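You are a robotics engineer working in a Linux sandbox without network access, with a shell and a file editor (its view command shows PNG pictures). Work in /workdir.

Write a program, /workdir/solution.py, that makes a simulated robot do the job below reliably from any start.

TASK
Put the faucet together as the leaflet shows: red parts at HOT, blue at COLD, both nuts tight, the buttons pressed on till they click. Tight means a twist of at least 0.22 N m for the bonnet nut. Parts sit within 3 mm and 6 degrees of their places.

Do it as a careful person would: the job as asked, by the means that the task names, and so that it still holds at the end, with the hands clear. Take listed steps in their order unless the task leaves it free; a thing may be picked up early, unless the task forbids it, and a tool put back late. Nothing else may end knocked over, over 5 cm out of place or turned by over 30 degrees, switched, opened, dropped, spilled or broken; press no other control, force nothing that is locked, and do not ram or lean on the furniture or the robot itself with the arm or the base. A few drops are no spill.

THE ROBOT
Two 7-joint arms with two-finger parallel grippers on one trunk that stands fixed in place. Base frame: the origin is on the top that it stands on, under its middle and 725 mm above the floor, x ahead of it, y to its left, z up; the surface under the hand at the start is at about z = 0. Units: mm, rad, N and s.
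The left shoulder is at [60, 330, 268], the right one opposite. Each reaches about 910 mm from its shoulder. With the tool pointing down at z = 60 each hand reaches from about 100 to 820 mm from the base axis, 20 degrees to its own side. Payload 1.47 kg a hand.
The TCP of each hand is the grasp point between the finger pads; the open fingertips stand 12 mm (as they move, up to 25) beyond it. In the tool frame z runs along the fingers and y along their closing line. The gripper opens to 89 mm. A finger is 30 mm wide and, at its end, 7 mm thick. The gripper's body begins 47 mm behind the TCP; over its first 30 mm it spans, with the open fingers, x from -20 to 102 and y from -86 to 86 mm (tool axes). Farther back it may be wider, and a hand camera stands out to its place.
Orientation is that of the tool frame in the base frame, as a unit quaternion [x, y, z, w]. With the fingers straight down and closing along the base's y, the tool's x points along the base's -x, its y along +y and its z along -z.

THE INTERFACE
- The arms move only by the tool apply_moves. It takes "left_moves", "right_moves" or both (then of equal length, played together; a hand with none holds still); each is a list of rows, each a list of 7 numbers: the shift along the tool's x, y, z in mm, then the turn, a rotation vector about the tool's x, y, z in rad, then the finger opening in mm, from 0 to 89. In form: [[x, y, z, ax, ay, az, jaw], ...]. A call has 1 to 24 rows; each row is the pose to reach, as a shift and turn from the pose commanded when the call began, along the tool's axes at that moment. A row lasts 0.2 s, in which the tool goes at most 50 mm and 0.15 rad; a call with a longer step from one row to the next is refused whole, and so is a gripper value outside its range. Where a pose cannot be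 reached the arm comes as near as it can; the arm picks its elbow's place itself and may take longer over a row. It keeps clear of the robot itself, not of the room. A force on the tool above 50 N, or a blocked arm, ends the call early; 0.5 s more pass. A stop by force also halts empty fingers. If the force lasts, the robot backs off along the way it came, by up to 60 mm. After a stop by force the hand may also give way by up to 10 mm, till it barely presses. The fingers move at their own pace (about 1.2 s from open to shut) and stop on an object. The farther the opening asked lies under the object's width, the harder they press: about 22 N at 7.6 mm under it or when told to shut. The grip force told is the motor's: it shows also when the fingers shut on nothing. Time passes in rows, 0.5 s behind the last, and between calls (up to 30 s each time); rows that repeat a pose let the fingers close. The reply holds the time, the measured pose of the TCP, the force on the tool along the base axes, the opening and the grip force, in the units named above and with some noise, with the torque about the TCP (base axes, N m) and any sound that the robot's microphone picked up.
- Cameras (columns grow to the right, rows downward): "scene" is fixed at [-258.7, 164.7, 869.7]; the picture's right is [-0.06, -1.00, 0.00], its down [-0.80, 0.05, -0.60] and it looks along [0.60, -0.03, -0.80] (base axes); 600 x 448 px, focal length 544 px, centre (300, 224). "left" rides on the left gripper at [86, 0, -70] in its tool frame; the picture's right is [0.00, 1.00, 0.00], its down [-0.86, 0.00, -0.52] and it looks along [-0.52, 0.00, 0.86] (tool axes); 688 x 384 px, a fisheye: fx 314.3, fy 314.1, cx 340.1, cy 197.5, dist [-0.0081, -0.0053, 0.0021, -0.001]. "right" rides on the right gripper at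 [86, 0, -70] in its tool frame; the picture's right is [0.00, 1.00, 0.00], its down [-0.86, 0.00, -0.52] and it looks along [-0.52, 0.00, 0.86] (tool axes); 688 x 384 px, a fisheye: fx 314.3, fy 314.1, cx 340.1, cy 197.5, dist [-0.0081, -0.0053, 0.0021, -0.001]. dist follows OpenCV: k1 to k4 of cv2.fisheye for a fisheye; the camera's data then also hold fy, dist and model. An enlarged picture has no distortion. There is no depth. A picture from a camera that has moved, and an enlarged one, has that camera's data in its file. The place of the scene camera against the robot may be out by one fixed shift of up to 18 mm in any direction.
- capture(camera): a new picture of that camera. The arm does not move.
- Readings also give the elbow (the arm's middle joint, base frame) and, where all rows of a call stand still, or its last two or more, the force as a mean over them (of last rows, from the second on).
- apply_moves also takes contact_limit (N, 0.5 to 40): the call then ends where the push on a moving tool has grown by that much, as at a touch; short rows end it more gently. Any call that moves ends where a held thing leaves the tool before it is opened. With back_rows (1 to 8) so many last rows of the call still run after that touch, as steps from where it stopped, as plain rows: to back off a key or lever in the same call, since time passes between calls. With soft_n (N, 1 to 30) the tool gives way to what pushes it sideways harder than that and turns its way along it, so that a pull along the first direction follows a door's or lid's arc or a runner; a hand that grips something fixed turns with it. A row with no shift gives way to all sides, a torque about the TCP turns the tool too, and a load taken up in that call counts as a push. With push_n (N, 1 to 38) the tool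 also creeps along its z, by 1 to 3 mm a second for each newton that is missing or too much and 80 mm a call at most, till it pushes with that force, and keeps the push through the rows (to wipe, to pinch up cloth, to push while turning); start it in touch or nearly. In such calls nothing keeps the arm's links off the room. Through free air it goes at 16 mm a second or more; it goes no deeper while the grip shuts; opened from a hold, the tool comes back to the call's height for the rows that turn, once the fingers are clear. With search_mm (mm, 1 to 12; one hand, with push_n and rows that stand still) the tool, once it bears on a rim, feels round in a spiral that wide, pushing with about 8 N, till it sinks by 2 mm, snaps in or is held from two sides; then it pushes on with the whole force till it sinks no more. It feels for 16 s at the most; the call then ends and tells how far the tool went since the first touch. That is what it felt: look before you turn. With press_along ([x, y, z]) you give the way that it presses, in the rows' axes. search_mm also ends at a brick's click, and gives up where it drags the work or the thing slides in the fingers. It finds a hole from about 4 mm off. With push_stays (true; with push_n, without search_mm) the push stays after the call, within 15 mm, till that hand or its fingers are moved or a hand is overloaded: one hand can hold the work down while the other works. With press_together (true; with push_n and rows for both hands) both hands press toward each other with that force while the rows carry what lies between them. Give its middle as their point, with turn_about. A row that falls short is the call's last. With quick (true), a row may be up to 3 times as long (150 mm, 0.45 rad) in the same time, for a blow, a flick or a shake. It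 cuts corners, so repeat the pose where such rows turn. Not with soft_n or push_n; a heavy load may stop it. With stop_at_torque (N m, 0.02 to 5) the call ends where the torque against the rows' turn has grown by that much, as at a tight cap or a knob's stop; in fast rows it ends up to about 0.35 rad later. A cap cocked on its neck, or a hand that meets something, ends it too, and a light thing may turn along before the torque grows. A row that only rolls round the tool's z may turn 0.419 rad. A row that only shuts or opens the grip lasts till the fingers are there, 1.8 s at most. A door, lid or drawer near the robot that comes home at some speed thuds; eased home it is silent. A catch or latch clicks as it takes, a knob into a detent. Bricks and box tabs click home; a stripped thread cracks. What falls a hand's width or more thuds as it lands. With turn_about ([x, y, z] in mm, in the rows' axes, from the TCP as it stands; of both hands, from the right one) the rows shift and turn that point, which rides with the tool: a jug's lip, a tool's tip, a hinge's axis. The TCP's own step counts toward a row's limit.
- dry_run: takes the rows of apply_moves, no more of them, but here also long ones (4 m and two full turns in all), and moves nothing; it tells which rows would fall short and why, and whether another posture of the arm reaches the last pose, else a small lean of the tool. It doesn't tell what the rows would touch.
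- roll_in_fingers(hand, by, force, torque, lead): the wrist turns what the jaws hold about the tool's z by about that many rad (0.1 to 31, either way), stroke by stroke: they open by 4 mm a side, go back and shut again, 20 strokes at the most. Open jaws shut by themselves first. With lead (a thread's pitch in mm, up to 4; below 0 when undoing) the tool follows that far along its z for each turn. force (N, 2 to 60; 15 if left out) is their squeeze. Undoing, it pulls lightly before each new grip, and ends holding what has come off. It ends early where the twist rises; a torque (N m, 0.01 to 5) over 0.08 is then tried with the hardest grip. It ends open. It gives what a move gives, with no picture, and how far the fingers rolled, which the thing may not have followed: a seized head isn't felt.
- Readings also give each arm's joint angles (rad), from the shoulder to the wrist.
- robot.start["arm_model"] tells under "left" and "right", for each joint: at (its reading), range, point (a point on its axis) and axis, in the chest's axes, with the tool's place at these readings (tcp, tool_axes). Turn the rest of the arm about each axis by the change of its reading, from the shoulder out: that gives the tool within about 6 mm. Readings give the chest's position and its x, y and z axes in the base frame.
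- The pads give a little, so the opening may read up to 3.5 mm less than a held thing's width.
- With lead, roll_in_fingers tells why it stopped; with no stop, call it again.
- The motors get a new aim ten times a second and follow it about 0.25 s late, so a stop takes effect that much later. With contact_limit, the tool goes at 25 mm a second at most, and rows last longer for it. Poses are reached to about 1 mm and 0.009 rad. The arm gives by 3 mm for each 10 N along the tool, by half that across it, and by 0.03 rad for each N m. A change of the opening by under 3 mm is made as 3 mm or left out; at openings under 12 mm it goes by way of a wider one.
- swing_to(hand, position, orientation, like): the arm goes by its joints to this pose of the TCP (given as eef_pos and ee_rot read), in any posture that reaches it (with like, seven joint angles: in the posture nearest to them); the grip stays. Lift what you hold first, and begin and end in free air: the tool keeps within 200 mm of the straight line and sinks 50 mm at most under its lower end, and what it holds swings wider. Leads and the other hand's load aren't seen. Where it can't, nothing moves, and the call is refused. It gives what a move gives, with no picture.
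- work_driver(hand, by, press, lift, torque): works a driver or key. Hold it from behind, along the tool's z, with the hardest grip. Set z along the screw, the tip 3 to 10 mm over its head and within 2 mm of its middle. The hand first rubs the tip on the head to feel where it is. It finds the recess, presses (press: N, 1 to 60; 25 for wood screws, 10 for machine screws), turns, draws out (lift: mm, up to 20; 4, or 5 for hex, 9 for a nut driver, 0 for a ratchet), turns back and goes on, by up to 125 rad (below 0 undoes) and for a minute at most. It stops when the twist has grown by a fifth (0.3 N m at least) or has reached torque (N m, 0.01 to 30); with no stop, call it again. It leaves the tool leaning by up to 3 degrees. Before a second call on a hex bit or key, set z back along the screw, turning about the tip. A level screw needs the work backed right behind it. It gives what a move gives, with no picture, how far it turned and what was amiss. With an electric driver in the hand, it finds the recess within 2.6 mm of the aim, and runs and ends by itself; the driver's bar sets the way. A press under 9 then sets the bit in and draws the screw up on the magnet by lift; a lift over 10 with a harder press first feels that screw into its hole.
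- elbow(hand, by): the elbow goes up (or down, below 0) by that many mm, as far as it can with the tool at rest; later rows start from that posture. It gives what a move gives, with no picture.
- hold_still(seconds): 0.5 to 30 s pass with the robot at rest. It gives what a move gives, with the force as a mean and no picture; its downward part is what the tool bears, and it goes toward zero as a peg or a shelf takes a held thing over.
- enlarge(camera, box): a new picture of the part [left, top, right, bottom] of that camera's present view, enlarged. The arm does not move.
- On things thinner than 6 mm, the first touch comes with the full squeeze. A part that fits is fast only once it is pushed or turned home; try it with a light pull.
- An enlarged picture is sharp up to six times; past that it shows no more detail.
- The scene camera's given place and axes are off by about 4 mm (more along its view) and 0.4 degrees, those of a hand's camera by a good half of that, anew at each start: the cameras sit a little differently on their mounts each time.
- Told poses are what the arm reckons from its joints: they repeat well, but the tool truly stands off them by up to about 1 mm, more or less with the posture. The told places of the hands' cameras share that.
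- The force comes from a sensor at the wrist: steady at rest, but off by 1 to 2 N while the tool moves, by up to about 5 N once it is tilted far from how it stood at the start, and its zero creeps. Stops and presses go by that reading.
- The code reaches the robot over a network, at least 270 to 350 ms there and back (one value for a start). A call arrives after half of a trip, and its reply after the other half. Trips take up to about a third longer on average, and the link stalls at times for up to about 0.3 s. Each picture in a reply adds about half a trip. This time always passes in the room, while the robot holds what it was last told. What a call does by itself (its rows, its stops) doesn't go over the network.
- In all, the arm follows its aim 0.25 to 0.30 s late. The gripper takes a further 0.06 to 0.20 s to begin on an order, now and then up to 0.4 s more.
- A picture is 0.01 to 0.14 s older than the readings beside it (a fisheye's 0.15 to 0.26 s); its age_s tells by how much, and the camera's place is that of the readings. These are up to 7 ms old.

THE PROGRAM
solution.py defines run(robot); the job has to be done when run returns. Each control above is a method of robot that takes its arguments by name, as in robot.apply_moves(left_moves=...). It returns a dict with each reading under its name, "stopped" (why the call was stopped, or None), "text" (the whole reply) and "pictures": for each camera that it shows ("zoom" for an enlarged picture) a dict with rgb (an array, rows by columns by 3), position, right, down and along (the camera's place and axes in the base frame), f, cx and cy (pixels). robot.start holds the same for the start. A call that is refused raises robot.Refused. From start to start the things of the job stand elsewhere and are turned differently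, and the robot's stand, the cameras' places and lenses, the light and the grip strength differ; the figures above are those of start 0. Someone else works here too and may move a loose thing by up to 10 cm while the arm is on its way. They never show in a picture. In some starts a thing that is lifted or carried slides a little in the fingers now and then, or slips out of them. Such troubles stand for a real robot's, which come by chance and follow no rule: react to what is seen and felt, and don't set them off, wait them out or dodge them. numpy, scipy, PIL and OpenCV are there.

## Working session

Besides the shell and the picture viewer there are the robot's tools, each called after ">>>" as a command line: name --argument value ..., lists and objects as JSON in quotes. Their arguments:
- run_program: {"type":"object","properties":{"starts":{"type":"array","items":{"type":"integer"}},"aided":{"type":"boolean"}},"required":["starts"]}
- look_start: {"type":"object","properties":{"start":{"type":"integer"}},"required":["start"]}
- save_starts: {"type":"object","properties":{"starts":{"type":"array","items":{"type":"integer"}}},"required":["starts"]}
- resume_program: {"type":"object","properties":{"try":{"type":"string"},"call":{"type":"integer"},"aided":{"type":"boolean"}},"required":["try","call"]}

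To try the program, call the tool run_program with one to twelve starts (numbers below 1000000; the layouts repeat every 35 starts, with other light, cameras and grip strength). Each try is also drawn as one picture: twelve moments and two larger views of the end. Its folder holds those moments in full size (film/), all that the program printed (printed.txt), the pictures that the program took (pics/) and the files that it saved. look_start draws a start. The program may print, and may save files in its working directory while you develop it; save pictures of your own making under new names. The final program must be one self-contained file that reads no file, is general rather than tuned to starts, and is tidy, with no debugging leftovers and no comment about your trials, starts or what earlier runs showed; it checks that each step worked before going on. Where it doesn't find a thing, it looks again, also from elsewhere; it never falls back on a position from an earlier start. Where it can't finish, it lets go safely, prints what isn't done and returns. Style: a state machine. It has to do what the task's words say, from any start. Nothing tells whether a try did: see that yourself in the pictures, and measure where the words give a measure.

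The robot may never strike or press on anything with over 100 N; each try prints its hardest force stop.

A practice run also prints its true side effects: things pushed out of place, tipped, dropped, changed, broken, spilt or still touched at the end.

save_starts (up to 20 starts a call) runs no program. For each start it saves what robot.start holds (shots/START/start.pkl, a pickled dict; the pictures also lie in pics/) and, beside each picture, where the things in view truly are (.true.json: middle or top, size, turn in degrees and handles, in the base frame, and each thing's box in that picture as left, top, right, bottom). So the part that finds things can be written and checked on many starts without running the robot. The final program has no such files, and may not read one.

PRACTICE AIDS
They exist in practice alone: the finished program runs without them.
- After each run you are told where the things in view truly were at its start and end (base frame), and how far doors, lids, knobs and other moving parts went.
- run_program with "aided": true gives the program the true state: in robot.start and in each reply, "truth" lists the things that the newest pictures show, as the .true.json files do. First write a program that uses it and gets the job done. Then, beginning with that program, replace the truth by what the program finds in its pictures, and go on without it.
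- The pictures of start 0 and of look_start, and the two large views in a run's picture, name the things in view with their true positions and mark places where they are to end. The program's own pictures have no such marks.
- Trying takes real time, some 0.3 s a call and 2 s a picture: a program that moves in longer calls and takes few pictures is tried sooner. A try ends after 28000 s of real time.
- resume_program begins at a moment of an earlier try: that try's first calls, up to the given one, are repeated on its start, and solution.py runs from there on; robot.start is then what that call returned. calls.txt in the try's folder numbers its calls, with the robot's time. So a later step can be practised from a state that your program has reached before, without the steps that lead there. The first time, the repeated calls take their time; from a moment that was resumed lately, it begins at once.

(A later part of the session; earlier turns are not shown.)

```bash
cd /workdir/runs; for s in 37 35; do echo == $s; grep -v '   ->' 017_start$s/log.txt | grep -E 'INJECT|SETBACK|grasp|locate|leaning|found' | cut -c1-200 | head -70; done
```

```text
== 37
  10.1 locate red cartridge [[369.   40.9  34.5] tilt 0 yaw 29.0 sup 1.00 fill 0.62 alone 1.00]
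  10.1 locate red button [[369.9  40.1   6.1] tilt 180 yaw 180.0 sup 0.54 fill 0.91 alone -0.04]
  10.1   leaning [[367.1  43.7  22.6] tilt 154 yaw -48.9 sup 0.69 fill 0.91 alone 0.10] 13.91
  10.1 found red cartridge [368.95  40.88  34.5 ] 0
  10.1 locate blue cartridge [[ 435.5 -317.6   34.5] tilt 0 yaw 161.0 sup 0.93 fill 0.48 alone 1.00]
  10.1 locate blue button [[ 441.2 -341.9    6.1] tilt 0 yaw 0.0 sup 0.54 fill 0.78 alone -0.20]
  10.1   leaning [[ 435.8 -322.2   18.5] tilt 167 yaw 90.1 sup 0.53 fill 0.83 alone 0.16] 10.81
  10.1 found blue cartridge [ 435.48 -317.6    34.5 ] 0
  10.1 locate nut [[206.3 -48.2  43.3] tilt 90 yaw 145.4 sup 0.13 fill -0.44 alone 1.00]
  10.1 locate nut [[196.  -89.1  43.3] tilt 90 yaw 136.1 sup 0.19 fill -0.58 alone 1.00]
  10.1 locate nut [[227.2 -42.3  31.1] tilt 180 yaw 180.0 sup 0.17 fill -0.55 alone 0.94]
  10.1 locate nut [[226.5 -49.2   7.1] tilt 0 yaw 0.0 sup 0.24 fill -0.63 alone 0.80]
  10.1 locate nut [[ 483.8 -409.6    7.1] tilt 0 yaw 0.0 sup 0.86 fill 0.82 alone 1.00]
  10.1 found nut [ 483.81 -409.58    7.15] 0
  10.1 locate nut [[ 536.7 -289.     7.1] tilt 0 yaw 0.0 sup 0.78 fill 0.84 alone 1.00]
  10.1   leaning [[ 534.1 -283.4   13. ] tilt 2 yaw -89.6 sup 0.82 fill 0.81 alone 1.00] 5.13
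  10.1 found nut [ 536.66 -289.      7.15] 0
  10.1 locate handle [[ 265.1 -180.2   12. ] tilt 0 yaw -5.2 sup 0.92 fill 0.62 alone 1.00]
  10.1 locate nut [[ 262.6 -176.1   19.3] tilt 90 yaw 172.0 sup 0.31 fill -0.82 alone 1.00]
  10.1 found handle [ 265.11 -180.2    12.  ] 0
  10.1 locate handle [[298.5 411.4  12. ] tilt 0 yaw 33.3 sup 0.22 fill -0.27 alone 0.92]
  10.1 locate nut [[282.4 447.4  19.3] tilt 90 yaw -171.4 sup 0.35 fill -0.91 alone 1.00]
  10.1 locate handle [[ 653.5 -340.6   12. ] tilt 0 yaw 44.1 sup 0.90 fill 0.51 alone 1.00]
  10.1 locate nut [[ 645.2 -328.5   19.3] tilt 90 yaw 45.8 sup 0.23 fill -0.87 alone 1.00]
  10.1 found handle [ 653.54 -340.63   12.  ] 0
  22.2 locate red cartridge [[526.1 -94.8  15.7] tilt 82 yaw 126.2 sup 0.24 fill -0.14 alone 1.00]
  22.2 locate red button [[528.7 -94.1   6.1] tilt 0 yaw 0.0 sup 0.98 fill 0.90 alone 1.00]
  22.2 found red button [528.72 -94.1    6.15] 0
  22.2 locate blue cartridge [[ 606.  -190.8   34.5] tilt 0 yaw -6.4 sup 0.13 fill -0.34 alone 1.00]
  22.2 locate blue button [[ 611.9 -193.6    6.1] tilt 0 yaw 0.0 sup 1.00 fill 0.89 alone 1.00]
  22.2 found blue button [ 611.9  -193.56    6.15] 0
  22.2 locate nut [[422.4 -67.4  59.3] tilt 90 yaw 134.1 sup 0.27 fill -0.73 alone 1.00]
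  22.2 locate nut [[431.4 -57.9  19.3] tilt 90 yaw 134.1 sup 0.23 fill -0.74 alone 1.00]
  22.2 locate nut [[ 483.7 -157.4   59.3] tilt 90 yaw -67.1 sup 0.46 fill -0.54 alone 0.99]
  22.2 locate nut [[ 692.2 -846.3    7.1] tilt 0 yaw 0.0 sup 0.08 fill -0.42 alone 0.70]
  22.2 locate nut [[ 743.  -794.9    7.1] tilt 0 yaw 0.0 sup 0.16 fill 0.03 alone 0.78]
  22.2   leaning [[ 721.5 -779.5   16.1] tilt 147 yaw -16.6 sup 0.41 fill 0.69 alone 0.86] -0.19
  22.2 locate handle [[296.3 423.   17. ] tilt 48 yaw 141.0 sup 0.38 fill 0.27 alone 0.83]
  22.2   leaning [[295.8 429.3  13.4] tilt 127 yaw 28.0 sup 0.48 fill 0.17 alone 0.78] -9.52
  22.2 locate nut [[277.5 449.   19.3] tilt 90 yaw 3.3 sup 0.34 fill -0.91 alone 1.00]
  82.6 grasp ('right', 'handle', array([ 265.11, -180.2 ,   23.5 ]), array([84.76,  0.  ]), 0, 21.5, 13.0, 7)
  82.6 grasp None
  82.6 grasp ('right', 'red button', array([530.88, -91.71,  28.92]), array([228.,   8.]), 0, 8.0, 1.9, 49)
  95.5 locate red button [[530.8 -93.9   6.2] tilt 0 yaw 48.0 sup 1.00 fill 0.91 alone 1.00]
 121.7 grasp ('right', 'blue button', array([ 611.9 , -193.56,   27.08]), array([253.,   0.]), 0, 16.9, 4.0, 9)
 121.7 grasp ('right', 'red cartridge', array([368.95,  40.88,  70.  ]), array([29.05,  0.  ]), 0, 29.8, 15.0, 1)
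 127.2 locate red cartridge [[366.6  36.5  34.5] tilt 0 yaw 29.7 sup 0.99 fill 0.61 alone 1.00]
 138.6 INJECT {0, 3} False False
 143.6 INJECTED DROP red cartridge [382.91 -10.04 230.61] 0.38
 143.6 SETBACK injected drop of the red cartridge
 149.9 locate red cartridge [[159.6 209.1  11.9] tilt 102 yaw -161.9 sup 0.96 fill 0.76 alone 1.00]
 149.9 locate red button [[158.3 209.4   9.4] tilt 90 yaw -72.3 sup 0.45 fill 0.62 alone 0.52]
 149.9   leaning [[171.3 195.6  32.2] tilt 71 yaw -85.2 sup 0.69 fill 0.53 alone 0.50] 21.30
 149.9 found red cartridge [159.63 209.06  11.93] 102
 149.9 locate nut [[220.3 -46.5  19.3] tilt 90 yaw -59.6 sup 0.30 fill -0.26 alone 0.82]
 149.9 locate nut [[167.6 -36.7  43.3] tilt 90 yaw 107.9 sup 0.18 fill -0.54 alone 1.00]
 149.9 grasp ('left', 'red cartridge', array([154.14, 228.64,  30.6 ]), array([-74.36, -25.  ]), -6, 44.6, 1.3, 151)
 161.9 locate red cartridge [[160.  209.7  11.9] tilt 102 yaw -161.4 sup 0.96 fill 0.78 alone 1.00]
 185.6 grasp ('left', 'red cartridge', array([263.86,  76.52,  30.6 ]), array([ -9.07, -25.  ]), -11, 27.4, 3.3, 83)
 190.9 locate red cartridge [[239.4  83.8  11.9] tilt 102 yaw -137.5 sup 0.92 fill 0.77 alone 1.00]
 190.9 SETBACK the red cartridge needs another grip
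 193.9 grasp ('left', 'red cartridge', array([264.9 ,  78.15,  30.75]), array([-12.45, -30.  ]), -11, 25.7, 3.5, 84)
 198.2 locate red cartridge [[239.1  84.   11.9] tilt 102 yaw 81.0 sup 0.97 fill 0.80 alone 1.00]
 208.6 SETBACK the fingers didn't close on the red cartridge
 216.5 locate red cartridge [[238.9  84.3  11.9] tilt 104 yaw 79.1 sup 0.93 fill 0.75 alone 1.00]
 216.5 locate red button [[239.5  83.7   9.4] tilt 90 yaw -9.6 sup 0.92 fill 0.89 alone 0.50]
 216.5 found red cartridge [238.92  84.28  11.93] 104
 216.5 locate nut [[ 183.  -108.5   43.3] tilt 90 yaw -147.6 sup 0.24 fill -0.16 alone 1.00]
 216.5 locate handle [[296.4 414.3  17. ] tilt 48 yaw 132.3 sup 0.31 fill 0.30 alone 0.72]
 216.5   leaning [[301.3 420.5  15.1] tilt 54 yaw 151.1 sup 0.45 fill 0.21 alone 0.74] -5.45
== 35
  10.5 locate red cartridge [[ 166.6 -142.4   15.4] tilt 79 yaw 61.9 sup 0.14 fill -0.38 alone 1.00]
  10.5 locate red button [[ 163.4 -157.7    6.1] tilt 0 yaw 0.0 sup 1.00 fill 0.84 alone 1.00]
  10.5 found red button [ 163.36 -157.66    6.15] 0
  10.5 locate red cartridge [[523.7 112.5  34.5] tilt 0 yaw 26.8 sup 0.94 fill 0.55 alone 1.00]
  10.5 locate red button [[531.7 109.2   6.1] tilt 180 yaw 180.0 sup 0.56 fill 0.90 alone -0.36]
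  10.5   leaning [[525.6 111.6  21.8] tilt 152 yaw 16.3 sup 0.72 fill 0.90 alone -0.26] 12.90
  10.5 found red cartridge [523.66 112.49  34.5 ] 0
  10.5 locate blue cartridge [[ 187.4 -244.5   15.7] tilt 81 yaw 156.7 sup 0.13 fill -0.35 alone 1.00]
  10.5 locate blue button [[ 181.4 -265.7    6.1] tilt 0 yaw 0.0 sup 1.00 fill 0.84 alone 1.00]
  10.5 found blue button [ 181.38 -265.7     6.15] 0
  10.5 locate blue cartridge [[ 225.4 -552.1   11.9] tilt 102 yaw -47.7 sup 0.24 fill 0.15 alone 0.15]
  10.5   leaning [[ 245.6 -520.7   15.3] tilt 175 yaw 89.4 sup 0.32 fill 0.50 alone 0.26] -19.33
  10.5 locate blue button [[ 245.1 -531.7    6.1] tilt 0 yaw 0.0 sup 0.34 fill 0.35 alone 0.52]
  10.5   leaning [[ 247.2 -517.5   14. ] tilt 36 yaw -32.3 sup 0.54 fill 0.49 alone 0.71] 3.51
  10.5 locate blue cartridge [[416.4 336.9  11.9] tilt 105 yaw -149.7 sup 0.93 fill 0.65 alone 1.00]
  10.5 locate blue button [[416.4 338.1   9.4] tilt 90 yaw 127.9 sup 0.84 fill 0.84 alone 0.61]
  10.5 found blue cartridge [416.39 336.89  11.93] 105
  10.5 locate nut [[-116.9 -420.6    7.1] tilt 0 yaw 0.0 sup 0.07 fill 0.22 alone 0.55]
  10.5   leaning [[ -91.6 -410.2   15.4] tilt 147 yaw -114.4 sup 0.34 fill 0.62 alone 0.67] -0.87
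  10.5 locate nut [[105.6  98.2   7.1] tilt 0 yaw 0.0 sup 0.83 fill 0.85 alone 1.00]
  10.5 found nut [105.6   98.2    7.15] 0
  10.5 locate nut [[166.1 -80.3   7.1] tilt 0 yaw 0.0 sup 0.84 fill 0.88 alone 1.00]
  10.5 found nut [166.11 -80.28   7.15] 0
  10.5 locate handle [[  -4.1 -348.1   17. ] tilt 48 yaw 52.1 sup 0.14 fill 0.88 alone -0.52]
  10.5   leaning [[  -3.2 -326.1   16.3] tilt 88 yaw 32.8 sup 0.20 fill 0.87 alone -0.35] -11.83
  10.5 locate nut [[ -12.5 -305.7   19.3] tilt 90 yaw 144.4 sup 0.15 fill -0.86 alone 1.00]
  10.5 locate handle [[  36.3 -114.9   12. ] tilt 0 yaw 17.1 sup 0.95 fill 0.69 alone 1.00]
  10.5 locate nut [[  60.  -117.7   19.3] tilt 90 yaw 129.4 sup 0.20 fill -0.89 alone 1.00]
  10.5 found handle [  36.25 -114.85   12.  ] 0
  10.5 locate handle [[290.4 164.6  12. ] tilt 180 yaw -103.0 sup 0.98 fill 0.76 alone 1.00]
  10.5 locate nut [[291.7 155.9  19.3] tilt 90 yaw 162.0 sup 0.47 fill -0.80 alone 1.00]
  10.5 found handle [290.4  164.58  12.  ] 180
  27.2 locate blue cartridge [[ 227.5 -641.    34.5] tilt 0 yaw 162.3 sup 0.13 fill 0.30 alone -0.71]
  27.2   leaning [[ 222.4 -685.7   14.1] tilt 150 yaw -116.7 sup 0.10 fill 0.36 alone -0.49] -17.56
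  27.2 locate blue button [[ 200.1 -682.2    6.1] tilt 0 yaw 0.0 sup 0.35 fill 0.87 alone -0.23]
  27.2   leaning [[ 204.1 -672.3   16. ] tilt 133 yaw 137.8 sup 0.40 fill 0.90 alone -0.24] 6.50
  27.2 locate blue cartridge [[ 224.8 -553.8   11.9] tilt 102 yaw -34.2 sup 0.47 fill 0.10 alone -0.05]
  27.2   leaning [[ 232.6 -538.8   14.9] tilt 135 yaw 49.4 sup 0.48 fill 0.49 alone 0.04] -11.90
  27.2 locate blue button [[ 245.9 -515.3    9.4] tilt 90 yaw 144.2 sup 0.41 fill -0.03 alone 0.86]
  27.2 locate blue cartridge [[ 246.5 -510.7   11.9] tilt 103 yaw -108.9 sup 0.25 fill 0.01 alone 0.57]
  27.2   leaning [[ 233.1 -536.9   14.5] tilt 148 yaw 45.7 sup 0.48 fill 0.52 alone -0.04] -16.33
  27.2 locate blue button [[ 246.3 -515.1    9.4] tilt 90 yaw 146.8 sup 0.44 fill -0.05 alone 0.89]
  27.2 locate nut [[517.2 184.9  19.3] tilt 90 yaw 60.3 sup 0.22 fill -0.69 alone 0.99]
  27.2 locate handle [[ 215.7 -607.    17. ] tilt 48 yaw 37.1 sup 0.16 fill 0.89 alone -0.28]
  27.2   leaning [[ 224.7 -608.3   14.8] tilt 92 yaw -23.2 sup 0.14 fill 0.89 alone -0.28] -11.44
  27.2 locate nut [[ 231.1 -658.7   19.3] tilt 90 yaw -9.5 sup 0.30 fill -0.91 alone 1.00]
  27.2 locate handle [[ 222.3 -581.6   28. ] tilt 90 yaw -45.8 sup 0.26 fill 0.90 alone -0.52]
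  27.2   leaning [[ 230.2 -556.4   12.8] tilt 104 yaw 112.6 sup 0.34 fill 0.83 alone 0.07] -15.88
  27.2 locate nut [[ 244.4 -533.1   19.3] tilt 90 yaw 167.8 sup 0.56 fill -0.53 alone 1.00]
  89.4 grasp ('right', 'handle', array([279.84, 167.01,  26.25]), array([167.05, -15.  ]), 6, 7.8, 2.0, 124)
  89.4 grasp ('right', 'red cartridge', array([523.66, 112.49,  70.  ]), array([26.76,  0.  ]), 0, 23.0, 15.0, 3)
  98.3 locate red cartridge [[525.5 108.3  34.5] tilt 0 yaw 27.1 sup 0.98 fill 0.61 alone 1.00]
 109.0 INJECT {2, 3} False False
 132.2 grasp ('left', 'blue cartridge', array([403.1 , 357.19,  30.6 ]), array([123.2, -25. ]), -11, 60.1, 2.3, 89)
 141.2 locate blue cartridge [[417.9 335.3  11.9] tilt 102 yaw -148.3 sup 0.97 fill 0.82 alone 1.00]
 151.3 SETBACK the fingers didn't close on the blue cartridge
 159.3 locate blue cartridge [[418.1 335.2  11.9] tilt 103 yaw -149.1 sup 0.99 fill 0.70 alone 1.00]
 159.3 locate blue button [[420.2 333.2   9.4] tilt 90 yaw -51.6 sup 0.59 fill 0.90 alone 0.62]
 159.3   leaning [[417.8 334.2  26.8] tilt 70 yaw -51.6 sup 0.90 fill 0.87 alone 0.72] 15.86
 159.3 found blue cartridge [418.1  335.23  11.93] 103
 159.3 locate nut [[500.7 322.1  43.3] tilt 90 yaw 70.6 sup 0.26 fill -0.61 alone 1.00]
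 159.3 locate nut [[474.2 247.2  43.3] tilt 90 yaw 25.2 sup 0.14 fill -0.14 alone 1.00]
 159.3 grasp ('left', 'blue cartridge', array([404.8 , 355.34,  30.6 ]), array([123.47, -25.  ]), -11, 57.7, 3.1, 84)
 168.0 locate blue cartridge [[417.9 335.3  11.9] tilt 102 yaw -148.7 sup 0.97 fill 0.82 alone 1.00]
 177.4 SETBACK the fingers didn't close on the blue cartridge
 185.1 locate blue cartridge [[418.2 334.9  11.9] tilt 103 yaw -148.9 sup 0.99 fill 0.69 alone 1.00]
 185.1 locate blue button [[420.3 332.9   9.4] tilt 90 yaw -52.5 sup 0.57 fill 0.91 alone 0.62]
 185.1   leaning [[417.9 333.9  27. ] tilt 70 yaw -51.3 sup 0.90 fill 0.88 alone 0.73] 16.07
 185.1 found blue cartridge [418.22 334.85  11.93] 103
 185.1 locate nut [[500.8 322.   43.3] tilt 90 yaw -117.4 sup 0.21 fill -0.59 alone 0.99]
```

```bash
cd /workdir/runs; awk '$1>=132 && $1<=330' 017_start35/log.txt | sed 's/\["\(right\|left\) joints.*//' | grep -vE 'locate (nut|handle|blue button)|leaning|swing|zoom' | cut -c1-190 | head -120
```

```text
 132.2    -> [409.6  84.9 211.8] yaw 134.8 w 0.00 f [-0.5, -0.3, 0.3] Tz 0.00 q3 0.09  
 132.2 STATE choose blue cartridge at COLD
 132.2 grasp ('left', 'blue cartridge', array([403.1 , 357.19,  30.6 ]), array([123.2, -25. ]), -11, 60.1, 2.3, 89)
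 132.2 STATE pick blue cartridge at COLD
 132.2 move left [319.71 480.1  420.  ] 22.00 {}
 134.5    -> [319.5 480.1 419.9] yaw 29.8 w 21.90 f [0.7, -0.1, 0.0] Tz 0.01 q3 -0.02  
 137.2    -> [ 354.9 -278.2  419.9] yaw 9.9 w 0.00 f [-0.1, 0.0, 0.5] Tz 0.01 q3 -0.01  
 139.8    -> [395.2 369.2  94.8] yaw 123.2 w 21.90 f [0.8, 0.1, -0.1] Tz -0.07 q3 0.02  
 141.2    -> [395.4 369.2  94.9] yaw 123.1 w 21.90 f [0.7, 0.3, 0.0] Tz -0.07 q3 0.02  
 141.2 locate blue cartridge [[417.9 335.3  11.9] tilt 102 yaw -148.3 sup 0.97 fill 0.82 alone 1.00]
 141.2 move left [404.55 355.11  30.6 ] 22.00 {'contact_limit': 6}
 146.3    -> [404.6 355.2  30.8] yaw 123.7 w 21.90 f [0.8, 0.3, -0.1] Tz -0.07 q3 0.05  
 146.3 move left [404.55 355.11  30.6 ] 0 {}
 147.9    -> [404.5 355.2  30.7] yaw 123.8 w 17.70 f [0.7, 0.4, -0.2] Tz -0.08 q3 0.05  
 147.9 move left [404.55 355.11  30.6 ] 22.00 {}
 149.7    -> [404.5 355.3  30.7] yaw 123.8 w 21.20 f [0.8, 0.3, -0.2] Tz -0.07 q3 0.05  
 149.7 move left [396.57 366.95  95.03] 22.00 {}
 151.3    -> [396.7 366.7  94.7] yaw 123.8 w 21.60 f [0.6, 0.4, -0.1] Tz -0.07 q3 0.02  
 151.3 SETBACK the fingers didn't close on the blue cartridge
 151.3 STATE recover blue cartridge at COLD
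 151.3 move left [396.57 366.95 129.  ] 22.00 {}
 152.8    -> [396.5 367.1 129.1] yaw 123.9 w 21.60 f [0.5, 0.2, -0.1] Tz -0.06 q3 0.03  
 152.8 STATE choose blue cartridge at COLD
 152.8 STATE search blue cartridge at COLD
 155.3    -> [364.  327.7 235.7] yaw 49.4 w 21.60 f [0.6, -0.2, -0.2] Tz 0.05 q3 0.01  
 155.3 move left [364.26 327.49 235.01] 89 {}
 157.4    -> [364.  327.9 235.1] yaw 49.5 w 88.70 f [0.4, -0.1, -0.1] Tz 0.04 q3 0.01  
 159.3    -> [364.  327.9 235.1] yaw 49.5 w 88.70 f [0.4, -0.1, 0.0] Tz 0.04 q3 0.01  
 159.3 locate blue cartridge [[418.1 335.2  11.9] tilt 103 yaw -149.1 sup 0.99 fill 0.70 alone 1.00]
 159.3 found blue cartridge [418.1  335.23  11.93] 103
 159.3 STATE choose blue cartridge at COLD
 159.3 grasp ('left', 'blue cartridge', array([404.8 , 355.34,  30.6 ]), array([123.47, -25.  ]), -11, 57.7, 3.1, 84)
 159.3 STATE pick blue cartridge at COLD
 159.3 move left [364.26 327.49 235.01] 22.00 {}
 164.0    -> [364.  327.9 235. ] yaw 49.5 w 21.90 f [0.5, -0.1, -0.1] Tz 0.04 q3 0.01  
 166.7    -> [397.3 367.5  95.4] yaw 123.4 w 21.90 f [0.7, 0.1, -0.1] Tz -0.06 q3 -0.01  
 168.0    -> [397.2 367.   95.5] yaw 123.4 w 21.90 f [0.7, 0.2, 0.0] Tz -0.07 q3 -0.01  
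 168.0 locate blue cartridge [[417.9 335.3  11.9] tilt 102 yaw -148.7 sup 0.97 fill 0.82 alone 1.00]
 168.0 move left [404.68 355.27  30.6 ] 22.00 {'contact_limit': 6}
 173.3    -> [404.4 355.2  30.4] yaw 123.4 w 21.90 f [0.7, 0.2, -0.1] Tz -0.06 q3 0.01  
 173.3 move left [404.68 355.27  30.6 ] 0 {}
 174.8    -> [404.7 355.1  30.4] yaw 123.7 w 18.00 f [0.7, 0.5, -0.1] Tz -0.08 q3 0.01  
 174.8 move left [404.68 355.27  30.6 ] 22.00 {}
 176.0    -> [404.7 355.2  30.4] yaw 123.7 w 21.60 f [0.7, 0.4, 0.0] Tz -0.06 q3 0.01  
 176.0 move left [396.76 367.16  95.03] 22.00 {}
 177.4    -> [396.1 367.3  94.7] yaw 123.7 w 21.60 f [0.5, 0.3, -0.3] Tz -0.07 q3 -0.02  
 177.4 SETBACK the fingers didn't close on the blue cartridge
 177.4 STATE recover blue cartridge at COLD
 177.4 move left [396.76 367.16 129.  ] 22.00 {}
 178.7    -> [396.4 367.4 128.8] yaw 123.7 w 21.60 f [0.8, 0.2, -0.2] Tz -0.07 q3 -0.01  
 178.7 STATE choose blue cartridge at COLD
 178.7 STATE search blue cartridge at COLD
 181.2    -> [364.3 327.6 235.1] yaw 49.4 w 21.60 f [0.9, -0.1, 0.1] Tz 0.06 q3 0.01  
 181.2 move left [364.26 327.49 235.01] 89 {}
 183.3    -> [364.4 327.6 235. ] yaw 49.4 w 88.70 f [0.6, 0.0, -0.2] Tz 0.05 q3 0.01  
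 185.1    -> [364.4 327.6 235. ] yaw 49.4 w 88.70 f [0.6, -0.1, -0.1] Tz 0.06 q3 0.01  
 185.1 locate blue cartridge [[418.2 334.9  11.9] tilt 103 yaw -148.9 sup 0.99 fill 0.69 alone 1.00]
 185.1 found blue cartridge [418.22 334.85  11.93] 103
 185.1 STATE choose blue cartridge at COLD
 185.1 grasp ('left', 'blue cartridge', array([406.09, 353.06,  30.22]), array([123.68, -20.  ]), -11, 56.8, 3.4, 84)
 185.1 STATE pick blue cartridge at COLD
 185.1 move left [364.26 327.49 235.01] 22.00 {}
 190.2    -> [364.4 327.6 234.9] yaw 49.4 w 21.90 f [0.6, -0.1, -0.1] Tz 0.07 q3 0.01  
 192.7    -> [399.9 363.1  94.8] yaw 123.5 w 21.90 f [0.7, 0.2, -0.3] Tz -0.06 q3 -0.00  
 194.0    -> [399.9 362.8  94.9] yaw 123.5 w 21.90 f [0.7, 0.0, -0.3] Tz -0.05 q3 -0.00  
 194.0 locate blue cartridge [[418.3 335.3  11.9] tilt 102 yaw -148.4 sup 0.98 fill 0.84 alone 1.00]
 194.0 move left [406.14 353.44  30.22] 22.00 {'contact_limit': 6}
 199.2    -> [406.1 353.2  30.3] yaw 123.9 w 21.90 f [1.0, 0.2, -0.1] Tz -0.05 q3 0.01  
 199.2 move left [406.14 353.44  30.22] 0 {}
 200.8    -> [406.  353.3  30.3] yaw 124.1 w 19.20 f [0.8, 0.2, -0.1] Tz -0.04 q3 0.01  
 200.8 move left [399.76 362.95  95.22] 0 {}
 202.3    -> [398.9 362.9  95.4] yaw 124.1 w 19.20 f [0.8, 0.0, -0.6] Tz -0.06 q3 -0.01  
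 202.3 SETBACK the fingers didn't close on the blue cartridge
 202.3 STATE recover blue cartridge at COLD
 202.3 move left [399.76 362.95 128.7 ] 0 {}
 203.6    -> [399.9 363.  128.9] yaw 124.0 w 19.20 f [0.7, 0.2, -0.6] Tz -0.05 q3 0.00  
 203.6 STATE choose blue cartridge at COLD
 203.6 STATE search blue cartridge at COLD
 206.0    -> [364.3 327.7 235. ] yaw 49.3 w 19.20 f [0.6, 0.0, -0.5] Tz 0.06 q3 0.00  
 206.0 move left [364.26 327.49 235.01] 89 {}
 208.0    -> [364.4 327.6 235.2] yaw 49.4 w 88.70 f [0.7, -0.1, -0.1] Tz 0.06 q3 0.01  ['heard: thud']
 209.9    -> [364.4 327.6 235.2] yaw 49.4 w 88.70 f [0.6, 0.0, -0.2] Tz 0.06 q3 0.01  
 209.9 locate blue cartridge [[352.5 428.3  15.7] tilt 79 yaw 157.2 sup 0.89 fill 0.67 alone 1.00]
 209.9 found blue cartridge [352.55 428.28  15.72] 79
 209.9 STATE choose blue cartridge at COLD
 209.9 grasp ('left', 'blue cartridge', array([360.99, 451.8 ,  38.78]), array([70.25,  0.  ]), 0, 103.8, 7.0, 73)
 209.9 STATE pick blue cartridge at COLD
 209.9 move left [364.26 327.49 235.01] 22.00 {}
 215.0    -> [364.4 327.6 235.1] yaw 49.4 w 21.90 f [0.7, 0.0, -0.2] Tz 0.06 q3 0.01  
 216.8    -> [360.9 452.  104.5] yaw 70.0 w 21.90 f [0.7, 0.0, -0.1] Tz 0.01 q3 -0.01  
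 218.1    -> [360.9 451.7 104.6] yaw 70.0 w 21.90 f [0.5, 0.0, -0.2] Tz 0.00 q3 -0.00  
 218.1 locate blue cartridge [[352.3 428.2  15.7] tilt 79 yaw 153.3 sup 0.83 fill 0.79 alone 1.00]
 218.1 move left [360.68 451.81  38.57] 22.00 {'contact_limit': 6}
 223.3    -> [360.8 451.9  38. ] yaw 70.5 w 21.90 f [0.3, 0.1, 0.0] Tz 0.01 q3 -0.01  
 223.3 move left [360.68 451.81  38.57] 0 {}
 224.8    -> [360.8 451.9  38.1] yaw 70.5 w 11.20 f [0.3, 0.1, -0.1] Tz 0.01 q3 -0.01  
 226.1    -> [360.8 451.9  38.1] yaw 70.5 w 11.20 f [0.2, 0.1, 0.0] Tz 0.00 q3 -0.01  
 226.1 gripped 0.66 [ 0.29 -0.93  0.  ]
 226.1 lugs 9.64
 226.1 move left [360.68 451.81 104.57] 0 {}
 228.6    -> [360.3 451.8 104.9] yaw 70.5 w 11.20 f [0.7, 0.0, -0.3] Tz 0.00 q3 -0.01  
 228.6 STATE set_down blue cartridge at COLD
 229.9    -> [360.5 451.8 104.8] yaw 70.5 w 11.20 f [0.6, -0.1, -0.6] Tz 0.00 q3 -0.01  
 229.9 steady 0.66 [0.56 1.29 0.  ]
 229.9    option 0.72 [[352.5 428.8  82.6] tilt 79 yaw -109.4 sup 0.66 fill 0.61 alone 0.99] [0.56 1.29 0.  ]
 229.9    option 0.70 [[352.4 428.3  82.2] tilt 79 yaw -109.4 sup 0.67 fill 0.61 alone 0.99] [-0.    1.32  0.38]
 229.9    option 0.66 [[352.4 428.2  82. ] tilt 79 yaw -109.4 sup 0.65 fill 0.61 alone 0.99] [-0.    1.34  0.82]
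 229.9    option 0.66 [[352.4 428.2  82. ] tilt 79 yaw -109.4 sup 0.65 fill 0.61 alone 0.99] [-0.    1.34  0.82]
 229.9    option 0.66 [[352.4 428.2  81.9] tilt 80 yaw -109.4 sup 0.65 fill 0.61 alone 0.99] [-0.    1.37  1.  ]
 229.9    option 0.66 [[352.5 428.7  81. ] tilt 75 yaw -109.4 sup 0.67 fill 0.56 alone 0.83] [ 0.01  1.31 -0.08]
 229.9    option 0.63 [[351.4 428.9  84.7] tilt 76 yaw -109.4 sup 0.63 fill 0.56 alone 0.91] [-0.03  0.22 -3.63]
 229.9    option 0.65 [[352.4 428.3  81.8] tilt 80 yaw -109.4 sup 0.64 fill 0.60 alone 0.99] [0.05 1.36 1.14]
 229.9    option 0.47 [[349.3 417.2  72.5] tilt 77 yaw -109.4 sup 0.57 fill 0.57 alone 0.71] [-11.72   2.17   9.02]
 229.9    option 0.54 [[351.3 424.   78.7] tilt 80 yaw -109.4 sup 0.63 fill 0.65 alone 0.99] [-4.29  1.76  4.5 ]
 229.9 lugs -9.81
 229.9 TRUTH expected [352.52 428.83  82.55] yaw -109.4 [('blue cartridge', [352.0, 428.0, 82.0], 168.0, 80)]
 229.9 carried [0.56 1.29 0.  ] [0. 0. 0.]
 229.9 refused it found no way there; nothing moved
 234.3    -> [360.6 451.1 150.5] yaw 70.5 w 11.20 f [0.5, -0.1, -0.5] Tz 0.00 q3 -0.01  
 234.3 refused it found no way there; nothing moved
```

```bash
cd /workdir/runs; grep -v '   ->' 017_start35/log.txt | awk '$1>=234' | grep -E 'INJECT|SETBACK|grasp|found|refused|TRUTH|STATE (give|finish)' | cut -c1-200 | head -70; cat 017_start35/printed.txt | head -40; ls 017_start35
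```

```text
 234.3 refused it found no way there; nothing moved
 235.9 refused it found no way there; nothing moved
 237.3 refused it found no way there; nothing moved
 237.3 refused it found no way there; nothing moved
 252.2 grasp ('left', 'blue cartridge', array([399.92, 420.29,  70.  ]), array([14.9,  0. ]), 0, 104.2, 15.0, 1)
 276.1 TRUTH expected [338.62  14.21 184.1 ] yaw 44.9 [('blue cartridge', [338.0, 14.0, 184.0], -135.0, 0)]
 286.5 TRUTH expected [338.64  13.84  90.7 ] yaw 45.0 [('blue cartridge', [339.0, 14.0, 91.0], -135.0, 0)]
 295.5 grasp ('left', 'nut', array([166.11, -80.28,  26.11]), array([-75.,   0.]), 0, 44.1, 5.0, 2)
 319.5 INJECTED DROP nut [348.72  42.26 183.81] 0.75
 319.5 SETBACK injected drop of the nut
 319.5 grasp ('left', 'nut', array([105.6 ,  98.2 ,  26.13]), array([-60.,   0.]), 0, 18.8, 5.0, 3)
 342.4 TRUTH expected [410.42  85.32 156.95] yaw 135.0 [('red cartridge', [411.0, 86.0, 91.0], -135.0, 0), ('bonnet nut', [410.0, 85.0, 157.0], -118.0, 0)]
 456.4 TRUTH expected [410.54  85.63  79.75] yaw 135.0 [('red cartridge', [411.0, 86.0, 91.0], -135.0, 0), ('bonnet nut', [411.0, 85.0, 79.0], -134.0, 0)]
 498.2 found blue button [ 249.78 -539.33    6.15] 180
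 558.6 found nut [ 223.59 -565.04   19.3 ] 90
 558.6 grasp None
 558.6 grasp None
 558.6 grasp None
 558.6 SETBACK there is no way to grip the nut
 787.4 refused it found no way there; nothing moved
 789.5 refused it found no way there; nothing moved
 799.9 refused it found no way there; nothing moved
 801.6 refused it found no way there; nothing moved
 803.5 refused it found no way there; nothing moved
 854.5 refused it found no way there; nothing moved
 913.5 SETBACK the part for the nut at COLD isn't in sight
1075.4 refused it found no way there; nothing moved
1077.4 refused it found no way there; nothing moved
1079.5 refused it found no way there; nothing moved
1097.0 refused it found no way there; nothing moved
1099.7 refused it found no way there; nothing moved
1102.5 refused it found no way there; nothing moved
1156.1 refused it found no way there; nothing moved
1158.8 refused it found no way there; nothing moved
1162.1 refused it found no way there; nothing moved
1163.9 refused it found no way there; nothing moved
1165.3 refused it found no way there; nothing moved
1167.8 refused it found no way there; nothing moved
1169.8 refused it found no way there; nothing moved
1171.4 refused it found no way there; nothing moved
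1173.9 refused it found no way there; nothing moved
1177.3 refused it found no way there; nothing moved
1181.8 refused it found no way there; nothing moved
1184.8 refused it found no way there; nothing moved
1187.4 refused it found no way there; nothing moved
1189.9 refused it found no way there; nothing moved
1193.1 refused it found no way there; nothing moved
1194.9 refused it found no way there; nothing moved
1196.3 refused it found no way there; nothing moved
1199.0 refused it found no way there; nothing moved
1256.5 refused it found no way there; nothing moved
1266.3 refused it found no way there; nothing moved
1266.3 refused it found no way there; nothing moved
1266.3 refused it found no way there; nothing moved
1274.9 refused it found no way there; nothing moved
1274.9 refused it found no way there; nothing moved
1274.9 refused it found no way there; nothing moved
1283.4 refused it found no way there; nothing moved
1287.4 refused it found no way there; nothing moved
1287.4 refused it found no way there; nothing moved
1300.8 refused it found no way there; nothing moved
1304.8 refused it found no way there; nothing moved
1318.9 refused it found no way there; nothing moved
1321.5 refused it found no way there; nothing moved
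1323.5 refused it found no way there; nothing moved
1325.9 refused it found no way there; nothing moved
1328.0 refused it found no way there; nothing moved
1330.7 refused it found no way there; nothing moved
1332.5 refused it found no way there; nothing moved
1334.2 refused it found no way there; nothing moved
Setback: the fingers didn't close on the blue cartridge.
Setback: the fingers didn't close on the blue cartridge.
Setback: the fingers didn't close on the blue cartridge.
Setback: injected drop of the nut.
Setback: there is no way to grip the nut.
Setback: the part for the nut at COLD isn't in sight.
Setback: the part for the nut at COLD isn't in sight.
Setback: the part for the nut at COLD isn't in sight.
Setback: the part for the nut at COLD isn't in sight.
Not done: nut at COLD, handle at HOT, handle at COLD, red button at HOT, blue button at COLD, rod at the middle
calls.txt
film
film.png
log.txt
pics
printed.txt
solution.py
zooms.pkl
```

```bash
cd /workdir/runs; for s in 38 42 44 36; do echo == $s; t=$(grep 'INJECTED DROP rod' 017_start$s/log.txt | awk '{print $1}'); grep -v '   ->' 017_start$s/log.txt | awk -v t=$t '$1>=t' | grep -E 'INJECT|SETBACK|grasp|found|refused|TRUTH|STATE (give|finish)|locate rod.*sup (0.[6-9]|1)' | cut -c1-170 | head -45; done
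```

```text
== 38
 789.3 INJECTED DROP rod [346.41 -28.35 243.78] 0.43
 789.3 SETBACK injected drop of the rod
 795.9 locate rod [[378.5 -23.8   4.9] tilt 86 yaw 45.6 sup 0.67 fill -0.12 alone 1.00]
 795.9 locate rod [[335.2  -9.    4.9] tilt 86 yaw 122.5 sup 0.63 fill -0.16 alone 0.92]
 795.9 locate rod [[378.6 -23.7   4.9] tilt 86 yaw 45.6 sup 0.65 fill -0.09 alone 1.00]
 808.8 locate rod [[337.8  -1.6   4.9] tilt 86 yaw 113.1 sup 0.82 fill 0.36 alone 0.92]
 808.8 found rod [337.8   -1.61   4.93] 86
 808.8 grasp None
 808.8 grasp None
 808.8 grasp None
 808.8 SETBACK there is no way to grip the rod
 816.9 locate rod [[380.3 -25.5   4.9] tilt 86 yaw 46.1 sup 0.67 fill -0.01 alone 1.00]
 816.9 locate rod [[339.6  -9.3   4.9] tilt 86 yaw 119.5 sup 0.69 fill -0.05 alone 0.93]
 835.2 locate rod [[340.   -4.4   4.9] tilt 86 yaw 113.3 sup 0.78 fill 0.11 alone 0.95]
 835.2 found rod [339.99  -4.45   4.93] 86
 835.2 locate rod [[340.2  -4.9   4.9] tilt 86 yaw 113.4 sup 0.76 fill 0.14 alone 0.96]
 835.2 grasp None
 835.2 grasp None
 835.2 grasp ('right', 'rod', array([345.92, -18.19,  26.6 ]), array([113.35,   0.  ]), 0, -1.2, 2.3, 206)
 850.1 locate rod [[343.1 -22.6   4.9] tilt 86 yaw 127.3 sup 0.71 fill 0.00 alone 1.00]
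 850.1 SETBACK the rod needs another grip
 852.9 grasp None
 852.9 grasp None
 852.9 grasp None
 852.9 SETBACK there is no way to grip the rod
 860.4 locate rod [[379.8 -24.7   4.9] tilt 86 yaw 45.9 sup 0.66 fill -0.01 alone 1.00]
 860.4 locate rod [[379.8 -24.6   4.9] tilt 86 yaw 45.9 sup 0.67 fill -0.01 alone 1.00]
 860.4 locate rod [[339.   -8.5   4.9] tilt 86 yaw 119.9 sup 0.63 fill -0.06 alone 0.92]
 877.2 found rod [333.26 -14.32  24.28] 56
 877.2 locate rod [[339.   -3.5   4.9] tilt 86 yaw 111.9 sup 0.82 fill 0.25 alone 0.89]
 877.2 found rod [339.01  -3.53   4.93] 86
 877.2 grasp ('right', 'rod', array([311.65,  12.44,  61.96]), array([128.93, -15.  ]), 0, 10.1, 7.0, 51)
 889.0 SETBACK the rod is no longer where it was
 889.0 grasp None
 889.0 grasp None
 889.0 grasp None
 889.0 SETBACK there is no way to grip the rod
 897.0 locate rod [[380.3 -25.6   4.9] tilt 86 yaw 46.1 sup 0.67 fill -0.01 alone 1.00]
 897.0 locate rod [[380.3 -25.5   4.9] tilt 86 yaw 46.1 sup 0.66 fill -0.01 alone 1.00]
 916.7 locate rod [[340.1  -4.4   4.9] tilt 86 yaw 113.3 sup 0.78 fill 0.10 alone 0.95]
 916.7 found rod [340.06  -4.43   4.93] 86
 916.7 locate rod [[340.3  -5.    4.9] tilt 86 yaw 113.3 sup 0.74 fill 0.14 alone 0.96]
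 916.7 grasp None
 916.7 grasp None
 916.7 grasp ('right', 'rod', array([345.98, -18.18,  26.6 ]), array([113.29,   0.  ]), 0, -1.1, 2.3, 206)
== 42
 821.9 INJECTED DROP rod [437.93 102.04 246.66] 0.64
 821.9 SETBACK injected drop of the rod
 830.0 locate rod [[ 479.2 -210.     4.9] tilt 86 yaw 109.3 sup 0.68 fill 0.86 alone -0.90]
 830.0 found rod [ 479.15 -210.05    4.93] 86
 830.0 grasp None
 830.0 grasp None
 830.0 grasp ('left', 'rod', array([ 467.67, -214.07,   17.74]), array([199.31,  -5.  ]), 11, 0.1, 1.1, 195)
 859.0 SETBACK the rod is no longer where it was
 866.4 locate rod [[ 502.4 -165.4    4.9] tilt 86 yaw 171.7 sup 0.61 fill 0.85 alone -0.75]
 866.4 found rod [ 502.42 -165.37    4.93] 86
 866.4 grasp None
 866.4 grasp ('left', 'rod', array([ 454.19, -158.32,   27.81]), array([171.67,  -5.  ]), 11, 2.7, 3.6, 165)
 882.5 SETBACK the rod is no longer where it was
 892.9 locate rod [[ 502.8 -174.3    4.9] tilt 86 yaw -21.4 sup 0.65 fill 0.85 alone -0.48]
 892.9 found rod [ 502.77 -174.31    4.93] 86
 892.9 grasp None
 892.9 grasp None
 892.9 grasp None
 892.9 SETBACK there is no way to grip the rod
 910.2 locate rod [[ 500.1 -170.5    4.9] tilt 86 yaw 163.6 sup 0.61 fill 0.85 alone -0.38]
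 910.2 found rod [ 500.13 -170.49    4.93] 86
 910.2 grasp None
 910.2 grasp ('left', 'rod', array([ 452.98, -156.61,   25.76]), array([-16.4,  65. ]), 11, 1.4, 5.3, 90)
 935.7 SETBACK the hand didn't get down to the rod
 964.8 locate rod [[585.2 394.1   4.9] tilt 86 yaw -131.3 sup 0.61 fill -0.26 alone 0.99]
 978.7 locate rod [[586.1 394.3   4.9] tilt 86 yaw -132.3 sup 0.71 fill -0.27 alone 1.00]
 978.7 locate rod [[ 532.1 -215.8    4.9] tilt 86 yaw -40.4 sup 0.66 fill 0.86 alone -1.00]
 978.7 found rod [ 532.07 -215.76    4.93] 86
 978.7 grasp None
 978.7 grasp None
 978.7 grasp None
 978.7 SETBACK there is no way to grip the rod
 994.1 found rod [ 511.5  -162.01    4.93] 86
 994.1 grasp None
 994.1 grasp None
 994.1 grasp ('left', 'rod', array([ 460.67, -160.56,   28.82]), array([178.37, -10.  ]), 11, 0.3, 1.4, 185)
1009.6 SETBACK the rod is no longer where it was
1019.5 locate rod [[ 511.1 -175.5    4.9] tilt 86 yaw 159.4 sup 0.61 fill 0.85 alone -0.46]
1019.5 found rod [ 511.1  -175.5     4.93] 86
1019.5 grasp None
1019.5 grasp None
1019.5 grasp None
1019.5 SETBACK there is no way to grip the rod
1035.6 locate rod [[ 510.9 -170.6    4.9] tilt 86 yaw 166.1 sup 0.62 fill 0.86 alone -0.58]
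1035.6 found rod [ 510.93 -170.56    4.93] 86
== 44
 777.7 INJECTED DROP rod [421.05  76.62 242.54] 0.78
 777.7 SETBACK injected drop of the rod
 785.9 locate rod [[ 484.2 -104.5    4.9] tilt 86 yaw 45.3 sup 0.75 fill 0.76 alone -0.04]
 785.9 found rod [ 484.25 -104.49    4.93] 86
 785.9 locate rod [[578.1 212.3   4.9] tilt 86 yaw 46.9 sup 0.69 fill -0.15 alone 1.00]
 785.9 grasp None
 785.9 grasp ('right', 'rod', array([475.6 , -95.94,  17.74]), array([135.29,  -5.  ]), 11, 2.6, 1.1, 180)
 802.4 SETBACK the rod is no longer where it was
 809.6 locate rod [[ 418.3 -169.7    4.9] tilt 86 yaw 44.9 sup 0.72 fill 0.75 alone -0.03]
 809.6 found rod [ 418.3  -169.69    4.93] 86
 809.6 grasp None
 809.6 grasp ('right', 'rod', array([ 409.72, -161.07,   17.74]), array([134.91,  -5.  ]), 11, 2.5, 1.1, 178)
 815.5 SETBACK the rod is no longer where it was
 821.8 locate rod [[ 431.7 -156.3    4.9] tilt 86 yaw 45.0 sup 0.73 fill 0.73 alone -0.05]
 821.8 found rod [ 431.69 -156.26    4.93] 86
 821.8 locate rod [[ 398.2 -188.8    4.9] tilt 86 yaw -136.8 sup 0.74 fill 0.74 alone 0.08]
 821.8 found rod [ 403.84 -135.94    6.06] 88
 821.8 grasp ('left', 'rod', array([ 394.28, -128.56,   17.77]), array([142.33,  -5.  ]), 11, 12.8, 2.2, 160)
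 841.9 locate rod [[ 402.3 -135.4    4.9] tilt 86 yaw 50.5 sup 0.91 fill 0.53 alone 1.00]
 853.4 SETBACK the fingers didn't close on the rod
 854.6 grasp None
 854.6 grasp ('right', 'rod', array([ 423.1 , -147.65,   17.74]), array([134.97,  -5.  ]), 11, 2.6, 1.1, 230)
 864.9 SETBACK the rod is no longer where it was
 872.2 locate rod [[ 397.9 -189.8    4.9] tilt 86 yaw -136.7 sup 0.73 fill 0.76 alone 0.07]
 872.2 found rod [ 397.91 -189.83    4.93] 86
 872.2 grasp None
 872.2 grasp ('right', 'rod', array([ 389.57, -180.98,   17.74]), array([133.28,  -5.  ]), 11, 2.0, 1.1, 280)
 879.6 SETBACK the rod is no longer where it was
 885.8 locate rod [[ 432.7 -155.5    4.9] tilt 86 yaw 44.9 sup 0.73 fill 0.74 alone -0.04]
 885.8 found rod [ 432.67 -155.53    4.93] 86
 885.8 grasp None
 885.8 grasp ('right', 'rod', array([ 424.08, -146.91,   17.74]), array([134.9,  -5. ]), 11, 2.5, 1.1, 328)
 897.7 SETBACK the hand didn't get down to the rod
 903.8 locate rod [[ 400.7 -192.7    4.9] tilt 86 yaw -136.2 sup 0.74 fill 0.75 alone 0.07]
 903.8 found rod [ 400.75 -192.7     4.93] 86
 903.8 grasp None
 903.8 grasp None
 903.8 grasp ('right', 'rod', array([ 392.33, -183.92,   17.74]), array([133.81,  -5.  ]), 11, 0.6, 1.1, 389)
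 918.4 SETBACK the hand didn't get down to the rod
 923.4 locate rod [[ 403.7 -195.     4.9] tilt 86 yaw -135.7 sup 0.74 fill 0.72 alone 0.08]
 923.4 found rod [ 403.7  -194.98    4.93] 86
 923.4 grasp None
 923.4 grasp None
 923.4 grasp None
 923.4 SETBACK there is no way to grip the rod
== 36
 891.4 INJECTED DROP rod [404.4   87.69 250.14] 0.81
 891.4 SETBACK injected drop of the rod
 898.7 locate rod [[682.2 206.3   4.9] tilt 86 yaw -147.8 sup 0.65 fill 0.45 alone 0.97]
 898.7 found rod [682.19 206.26   4.93] 86
 898.7 grasp ('left', 'rod', array([645.99, 183.44,  29.88]), array([32.24, 45.  ]), 11, 46.8, 4.3, 56)
 909.9 locate rod [[684.  207.4   4.9] tilt 86 yaw -148.6 sup 0.90 fill 0.53 alone 0.93]
 926.4 TRUTH expected [386.65  38.17 189.79] yaw 135.0 [('pop-up rod', [388.0, 37.0, 187.0], -18.0, 1)]
 962.6 TRUTH expected [386.83  37.62  96.  ] yaw 134.9 [('pop-up rod', [386.0, 37.0, 96.0], -11.0, 2)]
 972.7 STATE finish []
```

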